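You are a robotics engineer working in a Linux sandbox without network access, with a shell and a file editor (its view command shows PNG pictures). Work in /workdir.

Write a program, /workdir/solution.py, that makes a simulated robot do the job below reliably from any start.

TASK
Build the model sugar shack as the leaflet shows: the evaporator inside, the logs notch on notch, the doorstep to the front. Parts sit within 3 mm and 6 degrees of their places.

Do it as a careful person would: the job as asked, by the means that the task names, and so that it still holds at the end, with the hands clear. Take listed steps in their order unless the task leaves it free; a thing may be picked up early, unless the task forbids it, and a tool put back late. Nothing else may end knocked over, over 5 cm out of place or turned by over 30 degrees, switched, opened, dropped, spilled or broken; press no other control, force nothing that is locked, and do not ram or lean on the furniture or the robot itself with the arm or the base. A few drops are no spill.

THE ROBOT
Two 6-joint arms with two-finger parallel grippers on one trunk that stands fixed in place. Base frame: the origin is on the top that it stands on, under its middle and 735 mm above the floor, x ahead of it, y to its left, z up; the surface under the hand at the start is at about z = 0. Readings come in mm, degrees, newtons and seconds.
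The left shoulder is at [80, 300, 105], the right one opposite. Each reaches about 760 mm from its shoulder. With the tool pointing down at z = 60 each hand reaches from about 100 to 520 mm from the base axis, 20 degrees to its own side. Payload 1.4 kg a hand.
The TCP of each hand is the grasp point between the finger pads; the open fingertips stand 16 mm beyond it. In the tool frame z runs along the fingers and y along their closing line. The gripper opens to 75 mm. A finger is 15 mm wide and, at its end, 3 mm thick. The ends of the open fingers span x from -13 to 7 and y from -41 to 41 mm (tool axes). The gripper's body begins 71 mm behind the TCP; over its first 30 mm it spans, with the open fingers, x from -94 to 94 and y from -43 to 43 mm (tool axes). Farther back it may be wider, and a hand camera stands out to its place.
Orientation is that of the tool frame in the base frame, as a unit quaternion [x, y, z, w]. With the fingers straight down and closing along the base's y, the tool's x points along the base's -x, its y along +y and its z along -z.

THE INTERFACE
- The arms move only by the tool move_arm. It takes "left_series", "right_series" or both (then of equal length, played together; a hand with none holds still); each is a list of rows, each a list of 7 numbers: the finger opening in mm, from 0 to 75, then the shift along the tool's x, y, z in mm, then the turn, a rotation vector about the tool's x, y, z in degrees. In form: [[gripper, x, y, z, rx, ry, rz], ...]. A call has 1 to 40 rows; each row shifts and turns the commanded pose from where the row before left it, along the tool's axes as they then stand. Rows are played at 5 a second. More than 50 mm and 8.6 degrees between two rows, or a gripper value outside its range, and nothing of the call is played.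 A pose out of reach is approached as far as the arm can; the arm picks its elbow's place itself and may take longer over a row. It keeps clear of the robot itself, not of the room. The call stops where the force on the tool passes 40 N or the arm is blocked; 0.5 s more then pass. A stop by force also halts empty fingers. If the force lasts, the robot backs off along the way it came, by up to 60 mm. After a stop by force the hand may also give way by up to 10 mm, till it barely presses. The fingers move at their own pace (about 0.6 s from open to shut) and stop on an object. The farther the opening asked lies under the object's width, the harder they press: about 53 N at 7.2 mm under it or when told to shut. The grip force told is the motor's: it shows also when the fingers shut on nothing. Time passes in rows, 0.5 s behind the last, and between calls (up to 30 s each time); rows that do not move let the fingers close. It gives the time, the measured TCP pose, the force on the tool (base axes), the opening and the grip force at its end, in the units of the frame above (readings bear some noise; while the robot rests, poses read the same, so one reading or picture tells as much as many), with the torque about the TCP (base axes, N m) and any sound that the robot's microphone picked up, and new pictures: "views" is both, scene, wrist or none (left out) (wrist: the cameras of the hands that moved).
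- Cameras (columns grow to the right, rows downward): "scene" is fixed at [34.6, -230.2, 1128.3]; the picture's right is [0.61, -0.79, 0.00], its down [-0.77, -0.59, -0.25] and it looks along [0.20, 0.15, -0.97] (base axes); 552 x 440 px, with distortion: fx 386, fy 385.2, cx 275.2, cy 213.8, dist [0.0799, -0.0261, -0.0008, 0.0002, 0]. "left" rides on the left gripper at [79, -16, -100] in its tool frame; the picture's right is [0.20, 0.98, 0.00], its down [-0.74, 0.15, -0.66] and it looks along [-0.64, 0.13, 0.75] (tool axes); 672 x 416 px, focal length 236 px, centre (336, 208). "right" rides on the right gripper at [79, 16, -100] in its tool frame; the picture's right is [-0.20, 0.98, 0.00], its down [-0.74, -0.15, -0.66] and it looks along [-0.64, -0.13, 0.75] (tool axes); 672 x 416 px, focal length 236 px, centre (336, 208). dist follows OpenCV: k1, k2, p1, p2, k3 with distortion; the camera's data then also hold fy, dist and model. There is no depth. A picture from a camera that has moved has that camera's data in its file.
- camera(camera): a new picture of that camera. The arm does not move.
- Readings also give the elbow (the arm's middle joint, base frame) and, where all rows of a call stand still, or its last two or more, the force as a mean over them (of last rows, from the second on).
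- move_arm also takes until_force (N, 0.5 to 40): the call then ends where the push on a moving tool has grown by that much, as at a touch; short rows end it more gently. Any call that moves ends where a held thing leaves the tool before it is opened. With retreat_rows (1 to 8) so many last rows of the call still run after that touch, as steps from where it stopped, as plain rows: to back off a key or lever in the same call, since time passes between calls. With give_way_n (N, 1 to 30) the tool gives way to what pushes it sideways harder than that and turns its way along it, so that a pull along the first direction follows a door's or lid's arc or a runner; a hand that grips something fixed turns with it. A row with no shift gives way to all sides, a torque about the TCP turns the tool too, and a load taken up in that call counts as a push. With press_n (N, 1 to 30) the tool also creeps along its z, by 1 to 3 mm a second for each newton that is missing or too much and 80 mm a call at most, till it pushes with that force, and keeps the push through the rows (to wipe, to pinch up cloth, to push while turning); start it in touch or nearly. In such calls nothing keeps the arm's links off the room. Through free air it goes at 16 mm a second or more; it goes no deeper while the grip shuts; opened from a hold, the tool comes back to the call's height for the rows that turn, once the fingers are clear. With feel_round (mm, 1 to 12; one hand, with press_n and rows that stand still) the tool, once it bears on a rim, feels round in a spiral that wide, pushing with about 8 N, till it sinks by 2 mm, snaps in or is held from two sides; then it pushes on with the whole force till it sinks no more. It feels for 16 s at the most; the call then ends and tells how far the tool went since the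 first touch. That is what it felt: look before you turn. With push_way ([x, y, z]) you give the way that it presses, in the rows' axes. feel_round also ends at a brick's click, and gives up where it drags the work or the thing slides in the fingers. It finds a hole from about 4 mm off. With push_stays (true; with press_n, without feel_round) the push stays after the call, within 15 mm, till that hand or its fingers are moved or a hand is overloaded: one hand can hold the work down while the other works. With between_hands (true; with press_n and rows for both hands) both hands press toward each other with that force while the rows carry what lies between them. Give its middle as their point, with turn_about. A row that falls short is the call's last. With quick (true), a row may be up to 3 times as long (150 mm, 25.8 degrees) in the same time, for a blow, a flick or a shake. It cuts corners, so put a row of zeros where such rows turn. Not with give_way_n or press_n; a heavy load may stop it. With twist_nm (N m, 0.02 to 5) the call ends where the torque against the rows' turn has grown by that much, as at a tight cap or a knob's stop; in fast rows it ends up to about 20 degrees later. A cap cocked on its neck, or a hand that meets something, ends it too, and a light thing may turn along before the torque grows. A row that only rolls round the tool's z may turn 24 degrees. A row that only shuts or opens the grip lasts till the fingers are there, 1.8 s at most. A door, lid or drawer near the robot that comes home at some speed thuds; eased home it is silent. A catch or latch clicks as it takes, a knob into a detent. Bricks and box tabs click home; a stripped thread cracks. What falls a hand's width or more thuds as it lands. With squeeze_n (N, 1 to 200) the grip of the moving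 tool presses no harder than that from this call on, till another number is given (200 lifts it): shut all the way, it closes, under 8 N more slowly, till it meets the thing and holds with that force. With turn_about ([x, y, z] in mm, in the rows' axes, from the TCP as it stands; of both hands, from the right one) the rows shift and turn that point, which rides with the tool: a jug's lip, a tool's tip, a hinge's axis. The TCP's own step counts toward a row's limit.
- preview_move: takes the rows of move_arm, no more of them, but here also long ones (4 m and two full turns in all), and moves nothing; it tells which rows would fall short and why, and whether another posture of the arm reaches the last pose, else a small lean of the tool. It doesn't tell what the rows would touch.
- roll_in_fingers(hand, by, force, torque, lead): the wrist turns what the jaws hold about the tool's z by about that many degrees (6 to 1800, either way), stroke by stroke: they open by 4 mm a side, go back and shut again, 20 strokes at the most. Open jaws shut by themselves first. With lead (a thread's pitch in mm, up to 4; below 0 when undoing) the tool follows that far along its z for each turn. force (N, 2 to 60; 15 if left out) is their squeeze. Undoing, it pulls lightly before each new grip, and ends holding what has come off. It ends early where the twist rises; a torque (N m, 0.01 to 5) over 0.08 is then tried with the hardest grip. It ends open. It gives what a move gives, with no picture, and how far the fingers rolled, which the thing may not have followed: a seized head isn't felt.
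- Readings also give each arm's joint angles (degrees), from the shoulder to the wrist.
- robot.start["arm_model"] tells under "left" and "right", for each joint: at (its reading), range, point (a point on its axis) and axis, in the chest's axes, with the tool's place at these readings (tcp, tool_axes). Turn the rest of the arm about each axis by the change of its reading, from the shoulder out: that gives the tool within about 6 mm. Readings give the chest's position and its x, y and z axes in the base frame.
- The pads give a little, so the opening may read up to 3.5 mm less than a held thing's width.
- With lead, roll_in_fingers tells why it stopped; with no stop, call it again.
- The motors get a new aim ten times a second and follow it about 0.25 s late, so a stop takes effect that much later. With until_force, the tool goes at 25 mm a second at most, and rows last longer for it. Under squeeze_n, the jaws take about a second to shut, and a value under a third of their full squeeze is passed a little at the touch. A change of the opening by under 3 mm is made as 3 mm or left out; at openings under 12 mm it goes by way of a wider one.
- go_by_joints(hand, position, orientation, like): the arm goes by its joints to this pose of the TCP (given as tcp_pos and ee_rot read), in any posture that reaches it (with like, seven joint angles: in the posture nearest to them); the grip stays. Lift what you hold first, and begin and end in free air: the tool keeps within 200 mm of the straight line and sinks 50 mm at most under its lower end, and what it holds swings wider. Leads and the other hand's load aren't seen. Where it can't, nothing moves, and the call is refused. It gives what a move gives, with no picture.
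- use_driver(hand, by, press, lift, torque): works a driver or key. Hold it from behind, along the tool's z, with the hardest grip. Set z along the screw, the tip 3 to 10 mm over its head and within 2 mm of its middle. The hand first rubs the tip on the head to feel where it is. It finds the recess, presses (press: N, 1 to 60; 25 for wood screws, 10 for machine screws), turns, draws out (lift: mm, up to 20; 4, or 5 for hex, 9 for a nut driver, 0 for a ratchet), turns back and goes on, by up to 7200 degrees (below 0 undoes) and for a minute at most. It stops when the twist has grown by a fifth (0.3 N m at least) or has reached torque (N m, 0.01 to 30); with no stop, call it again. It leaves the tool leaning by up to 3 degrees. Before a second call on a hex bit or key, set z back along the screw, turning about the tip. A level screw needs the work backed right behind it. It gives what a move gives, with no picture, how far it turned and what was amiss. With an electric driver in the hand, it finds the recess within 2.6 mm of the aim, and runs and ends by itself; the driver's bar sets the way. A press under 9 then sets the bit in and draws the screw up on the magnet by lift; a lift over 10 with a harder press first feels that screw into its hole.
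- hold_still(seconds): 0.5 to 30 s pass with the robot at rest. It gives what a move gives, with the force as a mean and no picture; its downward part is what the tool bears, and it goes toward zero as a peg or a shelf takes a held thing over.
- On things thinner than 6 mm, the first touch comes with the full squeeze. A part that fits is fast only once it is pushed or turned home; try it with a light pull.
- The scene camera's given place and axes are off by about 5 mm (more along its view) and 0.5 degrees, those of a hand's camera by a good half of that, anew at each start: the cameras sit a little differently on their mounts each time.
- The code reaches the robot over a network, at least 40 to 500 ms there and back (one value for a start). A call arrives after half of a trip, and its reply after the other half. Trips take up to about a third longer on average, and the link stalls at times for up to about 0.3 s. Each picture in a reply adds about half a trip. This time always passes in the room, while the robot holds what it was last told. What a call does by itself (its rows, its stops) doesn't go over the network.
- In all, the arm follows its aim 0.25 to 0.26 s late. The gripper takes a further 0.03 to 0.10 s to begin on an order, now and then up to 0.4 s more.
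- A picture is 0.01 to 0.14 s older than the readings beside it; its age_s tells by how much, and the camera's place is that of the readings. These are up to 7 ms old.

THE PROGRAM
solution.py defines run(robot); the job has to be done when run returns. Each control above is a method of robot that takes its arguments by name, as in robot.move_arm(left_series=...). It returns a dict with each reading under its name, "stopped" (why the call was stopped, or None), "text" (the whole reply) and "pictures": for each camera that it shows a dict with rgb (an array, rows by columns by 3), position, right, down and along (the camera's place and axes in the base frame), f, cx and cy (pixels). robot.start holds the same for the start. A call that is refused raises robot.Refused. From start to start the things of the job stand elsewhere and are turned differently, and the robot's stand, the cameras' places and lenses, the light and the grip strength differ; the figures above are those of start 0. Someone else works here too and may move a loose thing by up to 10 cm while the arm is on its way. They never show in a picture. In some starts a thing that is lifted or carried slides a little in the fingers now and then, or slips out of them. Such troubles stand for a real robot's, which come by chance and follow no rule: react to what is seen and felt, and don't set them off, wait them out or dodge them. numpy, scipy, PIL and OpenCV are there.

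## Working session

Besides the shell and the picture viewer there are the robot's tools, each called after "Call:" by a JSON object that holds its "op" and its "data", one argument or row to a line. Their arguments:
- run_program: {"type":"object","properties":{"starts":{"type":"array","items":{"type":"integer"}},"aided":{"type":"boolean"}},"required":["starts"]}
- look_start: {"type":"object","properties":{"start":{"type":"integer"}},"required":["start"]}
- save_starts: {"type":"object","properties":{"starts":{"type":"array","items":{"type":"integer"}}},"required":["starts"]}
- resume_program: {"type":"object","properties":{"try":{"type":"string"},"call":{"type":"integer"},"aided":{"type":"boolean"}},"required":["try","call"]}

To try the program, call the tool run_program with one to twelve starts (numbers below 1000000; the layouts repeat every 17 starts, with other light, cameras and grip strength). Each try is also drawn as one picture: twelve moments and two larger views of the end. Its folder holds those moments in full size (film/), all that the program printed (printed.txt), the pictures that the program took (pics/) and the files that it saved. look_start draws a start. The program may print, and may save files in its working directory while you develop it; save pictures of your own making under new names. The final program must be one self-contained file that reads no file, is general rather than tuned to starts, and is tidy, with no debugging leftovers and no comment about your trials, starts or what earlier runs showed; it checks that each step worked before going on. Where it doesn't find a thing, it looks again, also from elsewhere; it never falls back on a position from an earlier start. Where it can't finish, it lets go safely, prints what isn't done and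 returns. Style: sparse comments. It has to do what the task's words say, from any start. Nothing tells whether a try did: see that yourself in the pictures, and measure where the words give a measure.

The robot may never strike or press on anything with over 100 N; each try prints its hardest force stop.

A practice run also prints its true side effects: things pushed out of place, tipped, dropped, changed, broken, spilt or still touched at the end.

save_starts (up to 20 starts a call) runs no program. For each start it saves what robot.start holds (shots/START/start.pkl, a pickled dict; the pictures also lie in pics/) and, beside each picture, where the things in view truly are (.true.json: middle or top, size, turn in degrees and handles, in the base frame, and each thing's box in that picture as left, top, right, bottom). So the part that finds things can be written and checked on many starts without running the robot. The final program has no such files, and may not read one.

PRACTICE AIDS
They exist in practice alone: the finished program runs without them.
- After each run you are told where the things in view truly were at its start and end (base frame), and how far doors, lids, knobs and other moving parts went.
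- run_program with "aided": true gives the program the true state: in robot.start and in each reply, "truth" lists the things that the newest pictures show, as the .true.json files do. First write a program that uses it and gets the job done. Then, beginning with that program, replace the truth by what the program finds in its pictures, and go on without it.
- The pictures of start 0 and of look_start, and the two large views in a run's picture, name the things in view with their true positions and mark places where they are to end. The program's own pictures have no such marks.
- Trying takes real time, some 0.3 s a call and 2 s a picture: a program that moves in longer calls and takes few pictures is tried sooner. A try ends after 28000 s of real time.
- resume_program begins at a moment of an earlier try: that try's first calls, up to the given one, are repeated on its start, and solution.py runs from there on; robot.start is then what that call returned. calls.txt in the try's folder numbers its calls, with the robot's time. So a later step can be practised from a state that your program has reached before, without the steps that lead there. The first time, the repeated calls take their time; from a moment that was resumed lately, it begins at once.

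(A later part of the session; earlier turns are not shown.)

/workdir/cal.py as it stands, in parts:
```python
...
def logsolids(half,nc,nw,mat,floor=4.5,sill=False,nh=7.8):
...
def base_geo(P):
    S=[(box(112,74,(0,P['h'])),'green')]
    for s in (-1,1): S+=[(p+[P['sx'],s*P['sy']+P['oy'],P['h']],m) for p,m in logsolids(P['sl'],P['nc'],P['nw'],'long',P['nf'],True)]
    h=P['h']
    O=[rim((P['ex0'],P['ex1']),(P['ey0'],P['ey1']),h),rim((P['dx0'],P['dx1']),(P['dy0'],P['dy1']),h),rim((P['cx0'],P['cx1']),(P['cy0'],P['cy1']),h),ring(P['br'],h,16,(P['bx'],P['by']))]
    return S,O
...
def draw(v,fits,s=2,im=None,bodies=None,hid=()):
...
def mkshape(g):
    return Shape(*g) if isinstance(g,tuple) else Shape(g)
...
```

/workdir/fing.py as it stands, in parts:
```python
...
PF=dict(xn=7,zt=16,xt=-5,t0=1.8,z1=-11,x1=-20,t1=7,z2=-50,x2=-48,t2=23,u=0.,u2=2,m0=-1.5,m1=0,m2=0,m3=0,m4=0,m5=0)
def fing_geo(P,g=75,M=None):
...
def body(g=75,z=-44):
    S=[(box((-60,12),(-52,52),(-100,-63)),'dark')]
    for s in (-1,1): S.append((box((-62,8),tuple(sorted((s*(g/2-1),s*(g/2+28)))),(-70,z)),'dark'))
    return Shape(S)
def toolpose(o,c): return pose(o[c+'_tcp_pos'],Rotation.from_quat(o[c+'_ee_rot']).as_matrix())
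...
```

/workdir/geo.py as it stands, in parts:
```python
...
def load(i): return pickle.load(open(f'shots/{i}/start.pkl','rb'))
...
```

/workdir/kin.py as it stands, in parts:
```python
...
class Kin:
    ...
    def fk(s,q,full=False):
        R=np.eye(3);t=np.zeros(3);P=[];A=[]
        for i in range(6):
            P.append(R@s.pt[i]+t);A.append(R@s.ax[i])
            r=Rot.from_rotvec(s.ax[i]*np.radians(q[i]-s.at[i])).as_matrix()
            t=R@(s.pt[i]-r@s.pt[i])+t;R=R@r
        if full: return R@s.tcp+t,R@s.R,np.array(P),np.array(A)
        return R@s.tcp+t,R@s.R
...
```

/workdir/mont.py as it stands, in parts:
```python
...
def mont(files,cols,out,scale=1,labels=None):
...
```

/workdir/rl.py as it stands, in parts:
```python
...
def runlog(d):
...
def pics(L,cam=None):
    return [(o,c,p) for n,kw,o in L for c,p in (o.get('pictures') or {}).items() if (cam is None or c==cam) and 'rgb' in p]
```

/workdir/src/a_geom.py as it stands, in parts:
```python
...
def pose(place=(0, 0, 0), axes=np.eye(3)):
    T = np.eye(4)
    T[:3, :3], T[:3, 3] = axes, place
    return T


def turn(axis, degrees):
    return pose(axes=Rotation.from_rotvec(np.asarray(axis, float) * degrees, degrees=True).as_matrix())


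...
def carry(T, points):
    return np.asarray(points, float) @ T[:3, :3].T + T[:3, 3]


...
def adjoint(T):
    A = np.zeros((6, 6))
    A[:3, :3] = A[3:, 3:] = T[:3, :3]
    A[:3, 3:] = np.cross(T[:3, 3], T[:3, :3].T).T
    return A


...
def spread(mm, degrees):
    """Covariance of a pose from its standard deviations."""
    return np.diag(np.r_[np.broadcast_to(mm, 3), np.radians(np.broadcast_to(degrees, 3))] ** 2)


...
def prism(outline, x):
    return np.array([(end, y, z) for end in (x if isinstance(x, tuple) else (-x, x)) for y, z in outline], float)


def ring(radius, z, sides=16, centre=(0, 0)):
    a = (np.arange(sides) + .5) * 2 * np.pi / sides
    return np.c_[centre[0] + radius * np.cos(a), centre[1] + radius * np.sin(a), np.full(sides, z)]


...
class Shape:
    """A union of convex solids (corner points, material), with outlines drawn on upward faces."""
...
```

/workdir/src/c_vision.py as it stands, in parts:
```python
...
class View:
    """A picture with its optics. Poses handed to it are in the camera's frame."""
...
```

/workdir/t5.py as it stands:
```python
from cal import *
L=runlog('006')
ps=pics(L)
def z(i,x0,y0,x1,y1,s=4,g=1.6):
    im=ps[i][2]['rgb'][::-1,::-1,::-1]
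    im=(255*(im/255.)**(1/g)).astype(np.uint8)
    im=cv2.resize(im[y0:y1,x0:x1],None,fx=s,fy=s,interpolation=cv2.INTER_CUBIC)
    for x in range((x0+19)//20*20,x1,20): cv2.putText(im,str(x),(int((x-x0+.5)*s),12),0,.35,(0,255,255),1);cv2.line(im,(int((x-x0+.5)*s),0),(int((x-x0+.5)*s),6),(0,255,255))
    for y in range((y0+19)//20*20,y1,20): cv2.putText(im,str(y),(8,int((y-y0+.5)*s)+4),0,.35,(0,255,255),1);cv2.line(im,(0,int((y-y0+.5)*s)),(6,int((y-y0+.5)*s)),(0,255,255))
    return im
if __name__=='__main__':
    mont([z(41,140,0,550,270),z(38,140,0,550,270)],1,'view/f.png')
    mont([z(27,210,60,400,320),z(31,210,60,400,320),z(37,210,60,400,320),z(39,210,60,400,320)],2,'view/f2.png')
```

```bash
cd /workdir && cat > t8.py <<'E'
from fing import *
from kin import Kin
from scipy.optimize import least_squares
PF.update(xn=6.4,zt=15.1,xt=-5.2,t0=2.9,z1=-11.35,x1=-30.1,t1=7.6,x2=-61.9,t2=23.7,u=-.16,u2=3.15)
FS=mkshape(fing_geo(PF)[0]);FS.sharp[:]=False
def mount(o,c):
    v=View(o['pictures'][c]);F=inv(v.camera)@toolpose(o,c);A=adjoint(inv(F))
    f=v.fit([(FS,np.eye(4))],F,A@spread((1.7,1.7,3),.3)@A.T,[(body(),F)],spacing=3);return inv(f['frame'])
def torques(k,q):
    p,R,Pj,A=k.fk(q,True)
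    ms=[(.9,(Pj[1]+Pj[2])/2,1),(.4,Pj[2],1),(.7,(Pj[2]+Pj[3])/2,2),(.4,Pj[3],2),(.4,Pj[4],3),(.4,Pj[5],4),(.7,p-100*R[:,2],5)]
    return np.array([sum(m*np.cross(c-Pj[i],[0,0,-9.81])@A[i] for m,c,l in ms if l>=i)/1000 for i in range(6)])
if __name__=='__main__':
  P,D,T=pickle.load(open('base004.pkl','rb'));L=runlog('004');st=L[0][2]
  np.set_printoptions(precision=2,suppress=True,linewidth=200)
  print(st['arm_model']['left'])
  for side in ('left','right'):
    k=Kin(st['arm_model'][side],np.array(st['chest position']));M=mount(st,side)
    rows=[]
    for c,o,F,C,info in D:
        if c!=side: continue
        q=np.array(o[side+'_joint angles'])[[0,1,3,4,5,6]];tool=toolpose(o,side)
        p,R,Pj,A=k.fk(q,True);true=T@inv(F)@inv(M)
        e=np.r_[true[:3,3]-tool[:3,3],Rotation.from_matrix(true[:3,:3]@tool[:3,:3].T).as_rotvec()*57.3]
        J=np.vstack([np.cross(A,p-Pj).T/57.3,A.T]);tq=torques(k,q)
        rows.append((q,e,J,tq,tool))
        print(side[0],q.round(0),'tq',tq.round(1),'dq',np.linalg.solve(J,e).round(1))
    W=np.array([1,1,1,4,4,4.])
    for name,feat in (('off',lambda q,J,tq,t:J),('off+sag',lambda q,J,tq,t:np.c_[J,J*tq]),('off+sag+gain',lambda q,J,tq,t:np.c_[J,J*tq,J*(q-k.at)/60]),
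       ('off+sag+base',lambda q,J,tq,t:np.c_[J,J*tq,np.vstack([np.c_[np.eye(3),np.cross(np.eye(3),t[:3,3]-k.pt[0]).T/57.3],np.c_[np.zeros((3,3)),np.eye(3)]])])):
        Am=np.vstack([feat(q,J,tq,t)*W[:,None] for q,e,J,tq,t in rows]);b=np.concatenate([e*W for q,e,J,tq,t in rows])
        x=np.linalg.solve(Am.T@Am+np.eye(Am.shape[1])*.15,Am.T@b);r=(b-Am@x).reshape(-1,6)/W
        print(name,x,'\n   res',r.std(0))
E
python t8.py
```

```text
{'at': [0.53, 25.1, 0.0, 71.73, 83.68, 89.66, 0.59], 'range': [[-148.0, 173.0], [-88.0, 118.0], [0.0, 0.0], [2.0, 175.0], [-88.0, 88.0], [2.0, 178.0], [-118.0, 118.0]], 'point': [[60.0, 300.0, -40.9], [80.0, 299.8, 0.0], [80.0, 299.8, 0.0], [192.0, 298.7, 239.1], [442.4, 296.4, 269.5], [481.2, 296.1, 195.2], [441.4, 296.2, 160.2]], 'axis': [[0.0, 0.0, -1.0], [0.0093, 1.0, 0.0], [0.0, 0.0, 0.0], [0.0093, 1.0, 0.0], [0.0093, 1.0, 0.0], [0.9999, -0.0093, -0.0089], [0.009, 0.0058, 0.9999]], 'slides': [False, False, False, False, False, False, False], 'tcp': [396.2, 295.4, 29.7], 'tool_axes': [[-1.0, -0.001, 0.009], [-0.001, 1.0, -0.0058], [-0.009, -0.0058, -0.9999]]}
l [ 36.  10. 101.  52.  81.   2.] tq [ 0.   7.4  5.9  0.4  0.1 -0. ] dq [ 0.2 -1.6  1.9 -1.9  0.4  0.7]
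l [ 43.   1. 108.  55. 100.  68.] tq [ 0.   6.2  6.   0.5  0.2 -0.1] dq [ 0.7 -1.   1.  -0.9  0.7  1. ]
l [32. 22. 79. 82. 83. 60.] tq [ 0.   8.8  5.5 -0.1  0.3 -0. ] dq [ 0.7 -1.1  1.2 -1.5  0.8  1.1]
l [48. 16. 76. 82. 98. 27.] tq [0.  7.9 5.5 0.1 0.  0. ] dq [ 0.6 -1.4  1.9 -1.8  0.4  1.2]
l [ 48.  15.  86.  72. 103.  39.] tq [0.  8.  5.7 0.1 0.1 0. ] dq [ 0.8 -1.   1.4 -1.4  0.4  0.8]
l [ 51.  12.  95.  69. 110.  80.] tq [ 0.   7.6  5.8  0.2  0.1 -0. ] dq [ 0.8 -0.4  0.6 -0.5  0.5  1.4]
l [ 56.  28.  76.  74. 110.   1.] tq [ 0.   9.7  5.5 -0.1 -0.2  0.1] dq [ 0.4 -0.9  1.7 -1.7  0.3  1. ]
l [ 22.   4.  99.  65.  61. -47.] tq [ 0.   6.5  5.9  0.3  0.1 -0.1] dq [ 0.3 -1.7  1.6 -1.6  0.2  0.7]
l [39. 12. 85. 73. 86.  0.] tq [ 0.   7.5  5.7  0.2  0.  -0. ] dq [ 0.4 -1.4  1.6 -1.6  0.3  0.8]
l [30. 12. 84. 82. 80. 81.] tq [ 0.   7.5  5.7  0.2  0.4 -0. ] dq [ 1.1 -0.8  0.5 -0.9  1.   1.2]
l [ 41.  -6. 116.  51.  96.  73.] tq [ 0.   5.2  6.2  0.6  0.2 -0.1] dq [ 0.7 -1.2  1.  -0.7  0.8  1.2]
l [ 38.  -1. 102.  59.  82. -17.] tq [ 0.   5.9  6.   0.4 -0.  -0. ] dq [ 0.7 -1.7  1.7 -1.7  0.5  0.9]
l [ 46.  27.  75.  76. 100.  23.] tq [ 0.   9.6  5.5 -0.1  0.   0. ] dq [ 0.3 -1.3  2.  -2.   0.2  0.8]
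l [ 42. -12. 117.  53.  95.  74.] tq [ 0.   4.4  6.3  0.7  0.2 -0.1] dq [ 0.9 -1.2  0.9 -0.7  0.9  1.1]
l [ 41.   1. 106.  52.  89.   7.] tq [ 0.   6.2  6.   0.5  0.  -0. ] dq [ 0.6 -1.5  1.6 -1.5  0.5  0.7]
l [ 74.  25.  78.  84. 127.   5.] tq [ 0.   9.1  5.2 -0.3 -0.3  0.2] dq [ 0.8  0.1  0.6 -0.9  0.2  1.8]
l [ 48.  -5. 119.  44. 106.  63.] tq [ 0.   5.4  6.2  0.7  0.1 -0.1] dq [ 1.1 -1.1  1.  -0.7  0.9  0.9]
l [36. 16. 78. 81. 85. 31.] tq [ 0.   8.1  5.5  0.   0.2 -0. ] dq [ 0.5 -1.8  2.2 -2.1  0.3  0.8]
l [ 62.  10.  95.  66. 104. -72.] tq [ 0.   7.5  5.9  0.3 -0.4  0.1] dq [ 0.7 -1.   1.6 -1.5  0.1  1.4]
l [ 38.   5. 102.  65.  92.  88.] tq [ 0.   6.7  5.9  0.4  0.3 -0. ] dq [ 1.  -0.9  0.7 -0.7  0.8  1. ]
l [36. 20. 81. 79. 89. 64.] tq [ 0.   8.6  5.6  0.   0.3 -0. ] dq [ 0.8 -0.9  1.2 -1.4  0.7  1.1]
l [ 59.  17.  90.  71. 121.  63.] tq [ 0.   8.3  5.6  0.1 -0.1  0.1] dq [ 0.8 -0.2  0.6 -0.4  0.6  1.7]
off [ 0.59 -1.06  1.33 -1.38  0.41  0.88] 
   res [0.81 1.02 1.55 0.34 0.26 0.22]
off+sag [ 0.59 -2.21  1.46 -1.44  0.37  0.89  0.    0.15 -0.03  0.59  0.77  1.55] 
   res [0.66 1.01 0.83 0.35 0.21 0.19]
off+sag+gain [ 0.55 -1.1   3.66 -1.37  0.39  0.92  0.    0.04 -0.46  0.42  0.69  1.81  0.07  1.13  0.83  0.06 -0.06 -0.02] 
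   res [0.62 1.06 0.78 0.33 0.2  0.19]
off+sag+base [-0.07 -0.87  0.53 -1.32 -0.39  0.29  0.    0.08  0.01  0.57  0.7   0.65 -2.94  0.02 -0.6   0.33 -0.74  0.1 ] 
   res [0.45 0.88 0.23 0.27 0.12 0.2 ]
r [ 62.  28.  73.  70.  92. -74.] tq [ 0.  10.1  5.9  0.4 -0.3  0.1] dq [ 0.9 -1.8  2.8 -3.   0.   2.5]
r [ 46.  24.  70.  74.  75. -53.] tq [ 0.   9.4  5.8  0.3 -0.1  0. ] dq [ 0.9 -1.8  2.6 -2.7  0.2  1.8]
r [35. 41. 54. 86. 66. 17.] tq [ 0.  11.3  5.4 -0.1  0.3 -0.1] dq [ 0.4 -4.1  7.1 -5.9 -0.2  1.7]
r [ 61.   8. 104.  40.  94. -55.] tq [ 0.   7.6  6.3  0.8 -0.3  0.1] dq [ 0.8 -1.5  1.8 -2.   0.   1.9]
r [54. 30. 66. 75. 99. 34.] tq [ 0.  10.1  5.7  0.2  0.1  0. ] dq [ 1.1 -1.9  2.9 -3.   0.2  2.1]
r [46. 13. 98. 56. 89. 91.] tq [ 0.   8.1  6.1  0.5  0.3 -0.1] dq [ 1.1 -1.6  1.5 -1.8  0.7  2. ]
r [ 55.  17.  83.  69. 101.  82.] tq [ 0.   8.6  6.   0.4  0.2 -0. ] dq [ 1.3 -1.3  1.8 -2.   0.7  2.7]
r [55. 21. 82. 58. 98. 14.] tq [ 0.   9.2  6.   0.4 -0.   0. ] dq [ 1.  -2.1  2.6 -2.8  0.1  2.1]
r [ 63.  16.  81.  67.  97. -78.] tq [ 0.   8.5  6.1  0.5 -0.4  0.1] dq [ 1.1 -1.4  2.1 -2.4  0.2  2.6]
r [ 62.  26.  69.  72. 103. -11.] tq [ 0.   9.7  5.7  0.2 -0.2  0.1] dq [ 1.2 -1.6  2.5 -2.6 -0.1  2.1]
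r [57. 33. 55. 83. 99.  5.] tq [ 0.  10.3  5.5  0.1 -0.1  0. ] dq [ 1.1 -2.1  3.5 -3.4  0.2  2.2]
r [43. 41. 50. 86. 80. 23.] tq [ 0.  11.2  5.4 -0.   0.2 -0.1] dq [ 0.6 -3.2  5.4 -4.6  0.   1.7]
r [ 60.  33.  59.  84.  91. -92.] tq [ 0.  10.6  5.7  0.3 -0.3  0. ] dq [ 0.9 -2.4  4.  -3.7  0.1  2.5]
r [ 38.   9. 100.  49.  71.  19.] tq [ 0.   7.5  6.   0.5  0.3 -0.1] dq [ 1.4 -1.2 -0.6  0.7  1.5  1.5]
r [ 59.  18.  89.  51.  99. -12.] tq [ 0.   8.8  6.1  0.5 -0.1  0.1] dq [ 0.9 -1.5  2.1 -2.3  0.3  2.1]
r [52. 10. 92. 55. 92. 18.] tq [ 0.   7.7  6.1  0.5  0.1 -0. ] dq [ 1.1 -1.9  2.4 -2.6  0.3  1.9]
r [49. 28. 65. 78. 90. 41.] tq [ 0.   9.9  5.7  0.2  0.2 -0. ] dq [ 1.  -1.9  2.8 -3.   0.3  2. ]
r [ 61.  -8. 121.  32.  92. -85.] tq [ 0.   5.3  6.5  1.1 -0.3  0.2] dq [ 1.8 -1.8  1.8 -1.9  0.9  2.5]
r [ 55.  12.  84.  66.  86. -94.] tq [ 0.   8.1  6.2  0.7 -0.2  0.1] dq [ 1.3 -2.1  2.7 -2.8  0.4  2.4]
r [ 52.  27.  73.  66.  84. -28.] tq [ 0.   9.9  5.9  0.3 -0.1  0. ] dq [ 0.9 -2.1  3.1 -3.2  0.2  1.8]
r [ 68.  35.  58.  81. 110. -22.] tq [ 0.  10.6  5.5  0.1 -0.3  0.1] dq [ 1.  -1.2  2.3 -2.5 -0.   2.4]
r [ 57.  29.  60.  84.  88. -91.] tq [ 0.  10.1  5.8  0.4 -0.3  0. ] dq [ 1.1 -2.6  4.1 -3.7 -0.   2.4]
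off [ 0.98 -1.69  2.34 -2.6   0.17  2.05] 
   res [1.   1.15 2.4  0.45 0.24 0.24]
off+sag [ 0.98 -2.49  5.95 -2.92  0.2   2.02  0.    0.08 -0.61  0.95  0.76  1.38] 
   res [0.87 1.21 1.68 0.47 0.17 0.25]
off+sag+gain [ 0.67 -2.25  1.29 -3.31  0.21  2.01  0.    0.04  0.24  0.46  0.47  1.14  0.36 -0.91 -2.19 -1.82 -0.36 -0.09] 
   res [0.97 0.89 1.44 0.45 0.17 0.25]
off+sag+base [ 0.08 -1.38  0.88 -2.02 -0.77  1.47  0.    0.05 -0.15  0.73  0.15  1.51 -5.91 -4.14 -1.08 -1.07 -0.29  0.1 ] 
   res [0.67 0.66 1.19 0.41 0.15 0.2 ]
```

```bash
cd /workdir && cat > t7.py <<'E'
from t5 import *
mont([z(43,250,220,410,310,4),z(8,370,210,550,310,4),z(5,400,140,620,270,3),z(21,440,40,560,280,3),z(1,440,170,620,320,4),z(19,280,220,380,416,4),z(17,280,290,400,416,4),z(11,510,210,620,310,5),z(15,130,260,250,410,4)],3,'view/f.png')
E
python t7.py
```

```text
(no output)
```

View /workdir/view/f.png

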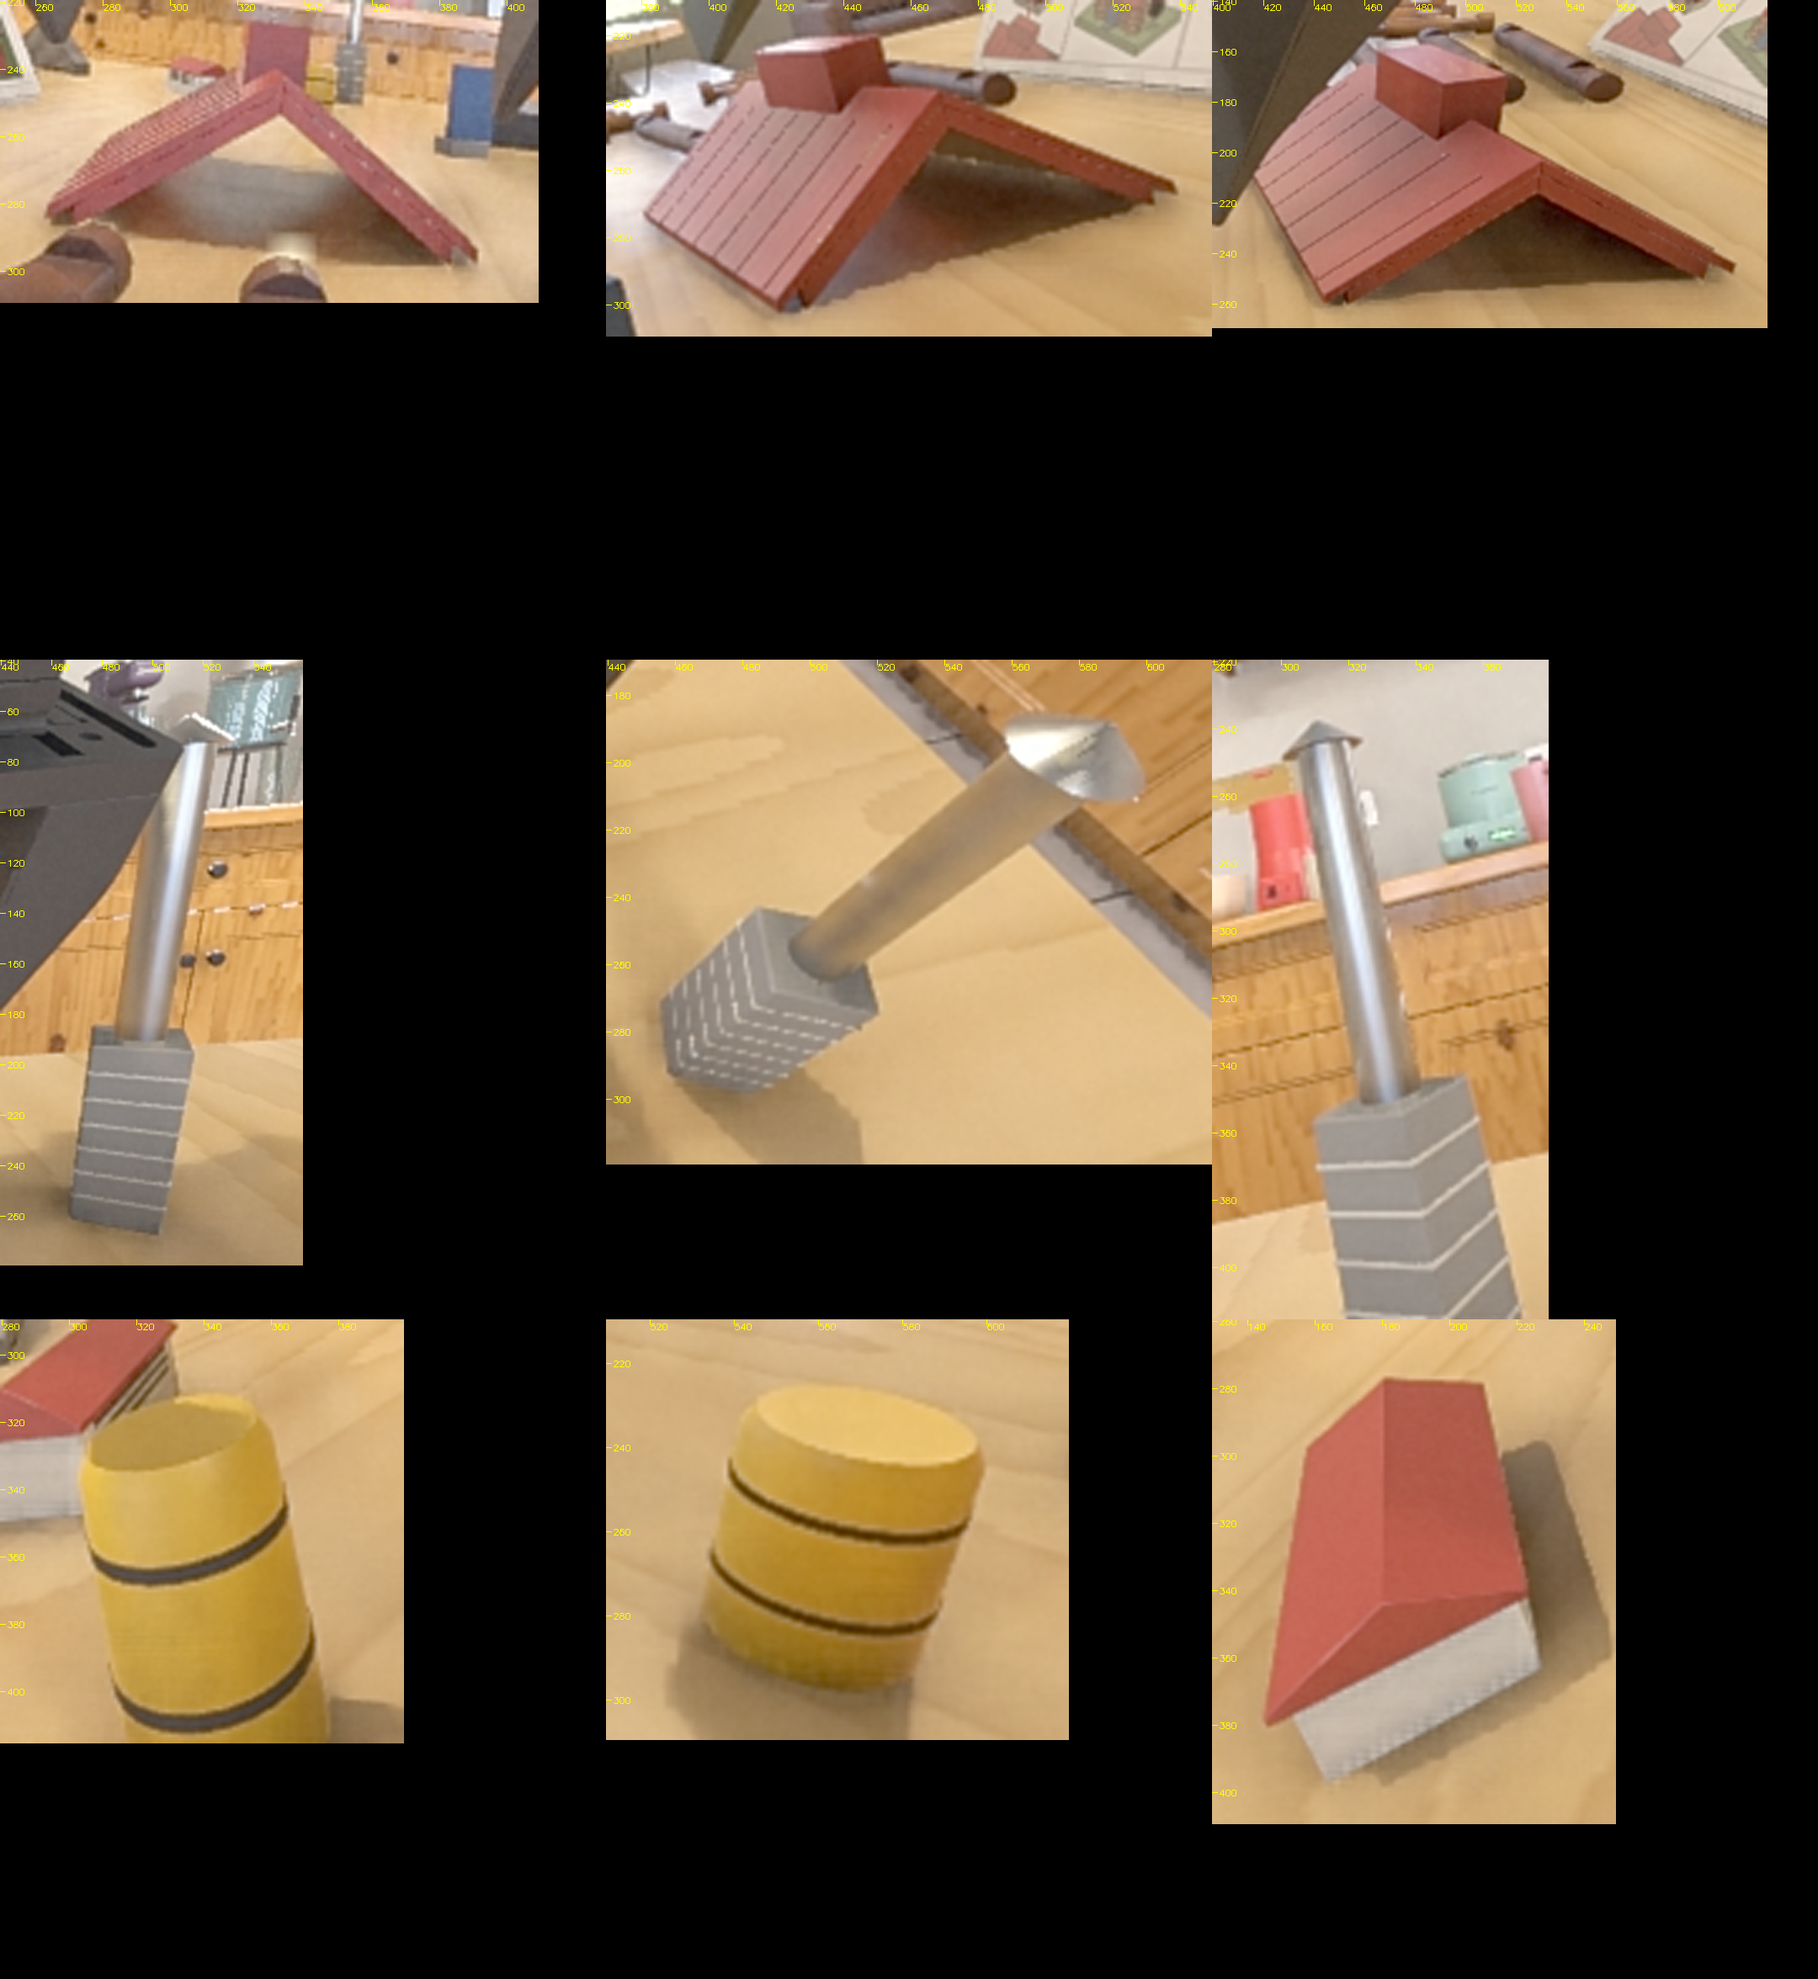

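```bash
cd /workdir && cat > meas.py <<'E'
from t8 import *
np.set_printoptions(precision=2,suppress=True,linewidth=200)
def gable(P):
    S=[(prism([(-55,P['g_n']),(55,P['g_n']),(55,P['g_e']),(0,P['g_h']),(-55,P['g_e'])],9),'grey'),(box(9,P['g_a'],(0,P['g_n'])),'grey')]
    for s in(-1,1): S.append((box(9,tuple(sorted((s*P['g_b'],s*55))),(0,P['g_n'])),'grey'))
    return S
def roof(P):
    S=[(box(P['r_bx'],P['r_by'],(P['r_z']-12,P['r_h'])),'red')];k=P['r_k'];c=1/np.hypot(1,k)
    for s in(-1,1):
        def sl(w,t0,t1): return [(0,P['r_z']-t0/c),(0,P['r_z']-t1/c),(s*(w-t0*k*c),P['r_z']-k*w-t0*c),(s*(w-t1*k*c),P['r_z']-k*w-t1*c)]
        S.append((prism(sl(P['r_w'],0,P['r_t']),P['r_x']),'red'))
        for e in(-1,1): S.append((prism(sl(P['r_lw'],P['r_t'],P['r_lt']),(e*P['r_lx'],e*P['r_x'])),'red'))
    return S
def cupola(P): return [(box(P['c_x'],P['c_y'],(0,P['c_z'])),'white'),(prism([(-P['c_w'],P['c_z']),(P['c_w'],P['c_z']),(0,P['c_h'])],P['c_l']),'red')]
def evap(P): return [(box(P['e_x'],P['e_y'],(0,P['e_z'])),'dark'),(box(P['e_px'],P['e_py'],(P['e_z'],P['e_h'])),'steel')]
def door(P): return [(box(P['d_x'],P['d_y'],(0,P['d_z'])),'grey'),(box(P['d_px'],(P['d_a'],P['d_b']),(P['d_z'],P['d_h'])),'blue')]
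def barrel(P): return [(np.vstack([ring(P['b_r0'],0,24),ring(P['b_r'],P['b_c'],24),ring(P['b_r'],P['b_h']-P['b_c'],24),ring(P['b_r0'],P['b_h'],24)]),'yellow')]
def chim(P): return [(box(P['k_x'],P['k_x'],(0,P['k_z'])),'grey'),(np.vstack([ring(P['k_r'],P['k_z'],16),ring(P['k_r'],P['k_p'],16)]),'steel'),(np.vstack([ring(P['k_c'],P['k_p'],16),[[0,0,P['k_h']]]]),'steel')]
def longlog(P): return logsolids(75,P['l_nc'],P['l_nw'],'long',P['l_f'],nh=P['l_nh'])
def shortlog(P): return logsolids(55,P['s_nc'],P['l_nw'],'short',P['l_f'],nh=P['l_nh'])
def base(P): return base_geo({**PB,'sy':34.2,'dy0':-65.3,'dy1':-45.3})
P=dict(g_n=4.5,g_e=12,g_h=49,g_a=24,g_b=44,r_bx=30,r_by=11,r_z=51,r_h=66,r_k=.7,r_w=64,r_t=3.5,r_x=69,r_lw=61,r_lt=9,r_lx=65,c_x=34,c_y=15,c_z=18,c_w=18,c_h=30,c_l=37,
 e_x=28,e_y=12,e_z=26,e_px=27,e_py=11,e_h=34,d_x=15,d_y=9,d_z=10,d_px=14.5,d_a=2,d_b=8,d_h=58,b_r0=12,b_r=13,b_c=3,b_h=34,k_x=12,k_z=56,k_r=6,k_p=134,k_c=9,k_h=140,l_nc=54,s_nc=34,l_nw=10,l_f=4.5,l_nh=7.8)
L=runlog('006');st=L[0][2];ps=pics(L)
things=[];sig={'*':4,'r_k':.05,'r_lx':0,'g_h':.4,'r_h':.4,'r_x':.4,'r_w':.4,'c_l':.4,'c_w':.4,'c_h':.4,'e_h':.7}
G={'model base':base,'short log':shortlog,'long log':longlog,'gable':gable,'red roof':roof}
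def add(g,x,y,a,s,sa):
    i=len(things);things.append(g);P.update({f'x{i}':x,f'y{i}':y,f'a{i}':a});sig.update({f'x{i}':s,f'y{i}':s,f'a{i}':sa})
for t in st['truth']: add(G[t['name']],*t['centre'][:2],t['yaw'],.3,.3)
add(evap,244,-250,14,.3,.3);add(cupola,498,-322,125,.3,.3);add(door,288,-158,15,10,20);add(barrel,391,-278,0,10,0);add(chim,370,-430,0,10,30)
def tpose(P,i): return pose([P[f'x{i}'],P[f'y{i}'],9 if things[i] in(longlog,shortlog) else 0])@turn(Z,P[f'a{i}'])
def scene(P,ids=None):
    out=[]
    for i,g in enumerate(things):
        if ids is not None and i not in ids: continue
        T=tpose(P,i);q=g(P);S,O=q if isinstance(q,tuple) else (q,[])
        out.append(([(carry(T,p),m) for p,m in S],[carry(T,o) for o in O]))
    return out
def handshape(g): return Shape([(p,'dark') for p in body(g).solids]+[(p+d,'dark') for p,m in fing_geo(PF,g)[0] for d in ([0,.7,.7],[0,-.7,.7])])
HS=handshape(75)
M={c:mount(st,c) for c in('left','right')};K={c:Kin(st['arm_model'][c],np.array(st['chest position'])) for c in M}
def feat(c,o):
    k=K[c];q=np.array(o[c+'_joint angles'])[[0,1,3,4,5,6]];p,R,Pj,A=k.fk(q,True);J=np.vstack([np.cross(A,p-Pj).T/57.3,A.T])
    return np.c_[J*1.5,J*torques(k,q)*[.1,.1,.1,.7,.7,1],np.vstack([np.c_[3*np.eye(3),.5*np.cross(np.eye(3),p-k.pt[0]).T/57.3],np.c_[np.zeros((3,3)),.5*np.eye(3)]])]
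def campose(c,o,x):
    e=feat(c,o)@x;t=toolpose(o,c);return pose(t[:3,3]+e[:3],Rotation.from_rotvec(e[3:]/57.3).as_matrix()@t[:3,:3])@M[c]
use=[i for i,(o,c,p) in enumerate(ps) if c!='scene' and c+'_tcp_pos' in o and i not in range(27,41)]
if __name__=='__main__':
    S=[(mkshape(g),np.eye(4)) for g in scene(P,range(18))]
    x={c:np.zeros(18) for c in M};V={i:View(ps[i][2]) for i in use}
    for rnd,(mm,dg) in enumerate(((7,2.5),(3,1),(2,.6))):
        rows={c:[] for c in M};Fs={}
        for i in use:
            o,c,p=ps[i];F=inv(campose(c,o,x[c]));A=adjoint(inv(F))
            f=V[i].fit(S,F,A@spread(mm,dg)@A.T,[(HS,inv(M[c]))],spacing=4)
            if f is None: continue
            true=inv(f['frame'])@inv(M[c]);t=toolpose(o,c)
            e=np.r_[true[:3,3]-t[:3,3],Rotation.from_matrix(true[:3,:3]@t[:3,:3].T).as_rotvec()*57.3]
            if rnd==2: print(i,c[0],round(f['match'],2),round(f['count']),e-feat(c,o)@x[c])
            if f['match']>.5 and f['count']>60: rows[c].append((feat(c,o),e))
        W=np.array([1,1,1,3,3,3.])
        for c in M:
            w=np.ones(len(rows[c]))
            for _ in range(6):
                Am=np.vstack([a*W[:,None]*k for (a,e),k in zip(rows[c],w)]);b=np.concatenate([e*W*k for (a,e),k in zip(rows[c],w)])
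                x[c]=np.linalg.solve(Am.T@Am+np.eye(18),Am.T@b);r=np.array([np.linalg.norm((e-a@x[c])*W) for a,e in rows[c]]);w=1/np.sqrt(1+(r/3)**2)
            print(c,len(r),np.median(r),x[c])
    pickle.dump(x,open('x006.pkl','wb'))
    S=[(mkshape(g),np.eye(4)) for g in scene(P)]
    mont([draw(V[i],[],1,bodies=[(s,inv(campose(ps[i][1],ps[i][0],x[ps[i][1]]))) for s,_ in S],hid=[(HS,inv(M[ps[i][1]]))])[::-1,::-1].copy() for i in (1,5,10,11,16,21)],2,'view/f.png',1.4)
E
python meas.py
```

```text
left 17 1.6473672495543727 [ 0.15  0.09  0.05 -0.28  0.7  -0.85  0.    0.41  0.44  0.59  1.24 -0.01 -0.08 -0.67 -0.08 -0.09 -2.07 -0.05]
right 23 2.1275772855299717 [ 0.23  0.34  0.42  0.51  0.89  2.5   0.   -0.07  0.02  0.86  0.91  0.03  2.31 -0.61  0.88  0.4  -0.52  0.08]
left 17 1.7108631962965932 [ 0.15  0.04  0.08 -0.29  0.69 -0.84  0.    0.46  0.41  0.6   1.35 -0.01 -0.04 -0.69 -0.11 -0.08 -2.1  -0.05]
right 24 2.1187242697413633 [ 0.22  0.23  0.48  0.64  0.92  2.51  0.    0.02  0.04  0.72  0.97  0.03  2.6  -0.39  0.85  0.46 -0.63  0.07]
1 r 0.91 136 [-0.92  0.01 -0.02  0.21  0.1   0.2 ]
2 l 0.92 1002 [ 0.42 -1.05 -0.33 -0.03  0.18 -0.14]
3 r 0.91 237 [-0.29 -1.    0.61  0.56  0.17 -0.08]
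4 r 0.88 836 [ 0.08  0.58 -0.43 -0.28 -0.12  0.01]
5 r 0.9 854 [ 0.6  -2.07  0.64 -0.65 -0.31 -0.18]
6 r 0.95 296 [ 0.83  1.01  0.13  0.02  0.26 -0.19]
7 r 0.85 717 [ 0.5   0.5   0.07 -0.16  0.09  0.11]
8 r 0.9 782 [ 0.3  -0.91  0.52 -0.35 -0.27 -0.23]
9 r 0.78 458 [ 0.54  0.64 -0.62  0.27  0.1   0.13]
10 r 0.86 355 [ 0.24  1.21  0.49 -0.    0.16  0.01]
11 r 0.9 954 [ 0.73 -1.23  0.11 -0.52 -0.01 -0.07]
12 r 0.81 361 [ 0.91 -1.15 -0.51 -0.38  0.18  0.11]
13 r 0.71 266 [-1.23  1.09  0.64  0.07  0.26 -0.15]
14 r 0.92 845 [ 1.02 -0.68  0.52 -0.32 -0.12  0.01]
15 r 0.89 214 [ 0.99 -0.2  -0.92 -0.06 -0.03  0.46]
16 r 0.82 694 [-0.59 -2.11  0.22 -0.4   0.18 -0.48]
17 r 0.82 130 [-0.98 -0.63  0.14  0.12 -0.14  0.21]
18 r 0.93 497 [ 0.47  0.73  0.17 -0.12 -0.12  0.06]
20 r 0.84 214 [0.58 1.78 0.24 0.25 0.03 0.05]
21 r 0.87 207 [-0.63 -0.36 -1.94  0.38 -0.88  0.07]
22 r 0.77 525 [-0.17  0.61 -0.6  -0.28  0.06  0.07]
23 r 0.72 182 [-0.12 -1.03  0.05  0.46 -0.14 -0.05]
24 r 0.92 191 [ 1.51  1.13  0.36  0.21 -0.15  0.16]
25 r 1.0 115 [-1.52  1.76  0.84 -0.31  0.29 -0.06]
26 r 0.88 136 [-0.61  0.62  0.77  0.49  0.28 -0.19]
41 l 0.89 1240 [-0.24  1.34 -0.07  0.25  0.02  0.23]
42 l 0.87 956 [-0.32 -1.14 -0.29 -0.35  0.05 -0.27]
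43 l 0.87 1111 [ 0.68  1.12  0.84  0.03 -0.24  0.24]
44 l 0.89 891 [ 0.06 -0.31 -0.16 -0.07 -0.05 -0.07]
45 l 0.91 1163 [-0.33  0.36 -0.5   0.04  0.12 -0.06]
46 l 0.93 108 [ 1.03 -1.31  0.33 -0.13 -0.06  0.06]
47 l 0.89 980 [-1.09  1.22 -0.16 -0.12  0.02  0.16]
48 l 0.93 91 [-0.41 -0.67 -0.26 -0.02 -0.42  0.03]
49 l 0.91 750 [ 1.4   0.59 -0.73  0.21  0.    0.19]
50 l 0.9 935 [-0.21  0.13  0.01 -0.26 -0.02 -0.1 ]
51 l 0.91 755 [-1.23 -0.71  0.25  0.1  -0.05 -0.18]
52 l 0.9 787 [ 0.24  1.58  1.12 -0.09 -0.17 -0.05]
53 l 0.93 731 [ 0.66  0.01 -0.51  0.15  0.07  0.07]
54 l 0.88 919 [ 0.08 -0.49 -0.23  0.17  0.07 -0.09]
55 l 0.93 696 [-0.1  -0.38  0.35  0.29 -0.27 -0.42]
56 l 0.87 818 [-0.65  0.05  0.35  0.1  -0.1  -0.14]
left 17 1.6047741512393356 [ 0.14  0.05  0.08 -0.29  0.68 -0.84  0.    0.45  0.4   0.6   1.38 -0.01 -0.05 -0.69 -0.11 -0.09 -2.11 -0.05]
right 24 1.843721910432498 [ 0.23  0.18  0.35  0.8   0.92  2.52  0.    0.06  0.08  0.65  0.96  0.03  2.66 -0.39  0.59  0.4  -0.63  0.08]
```

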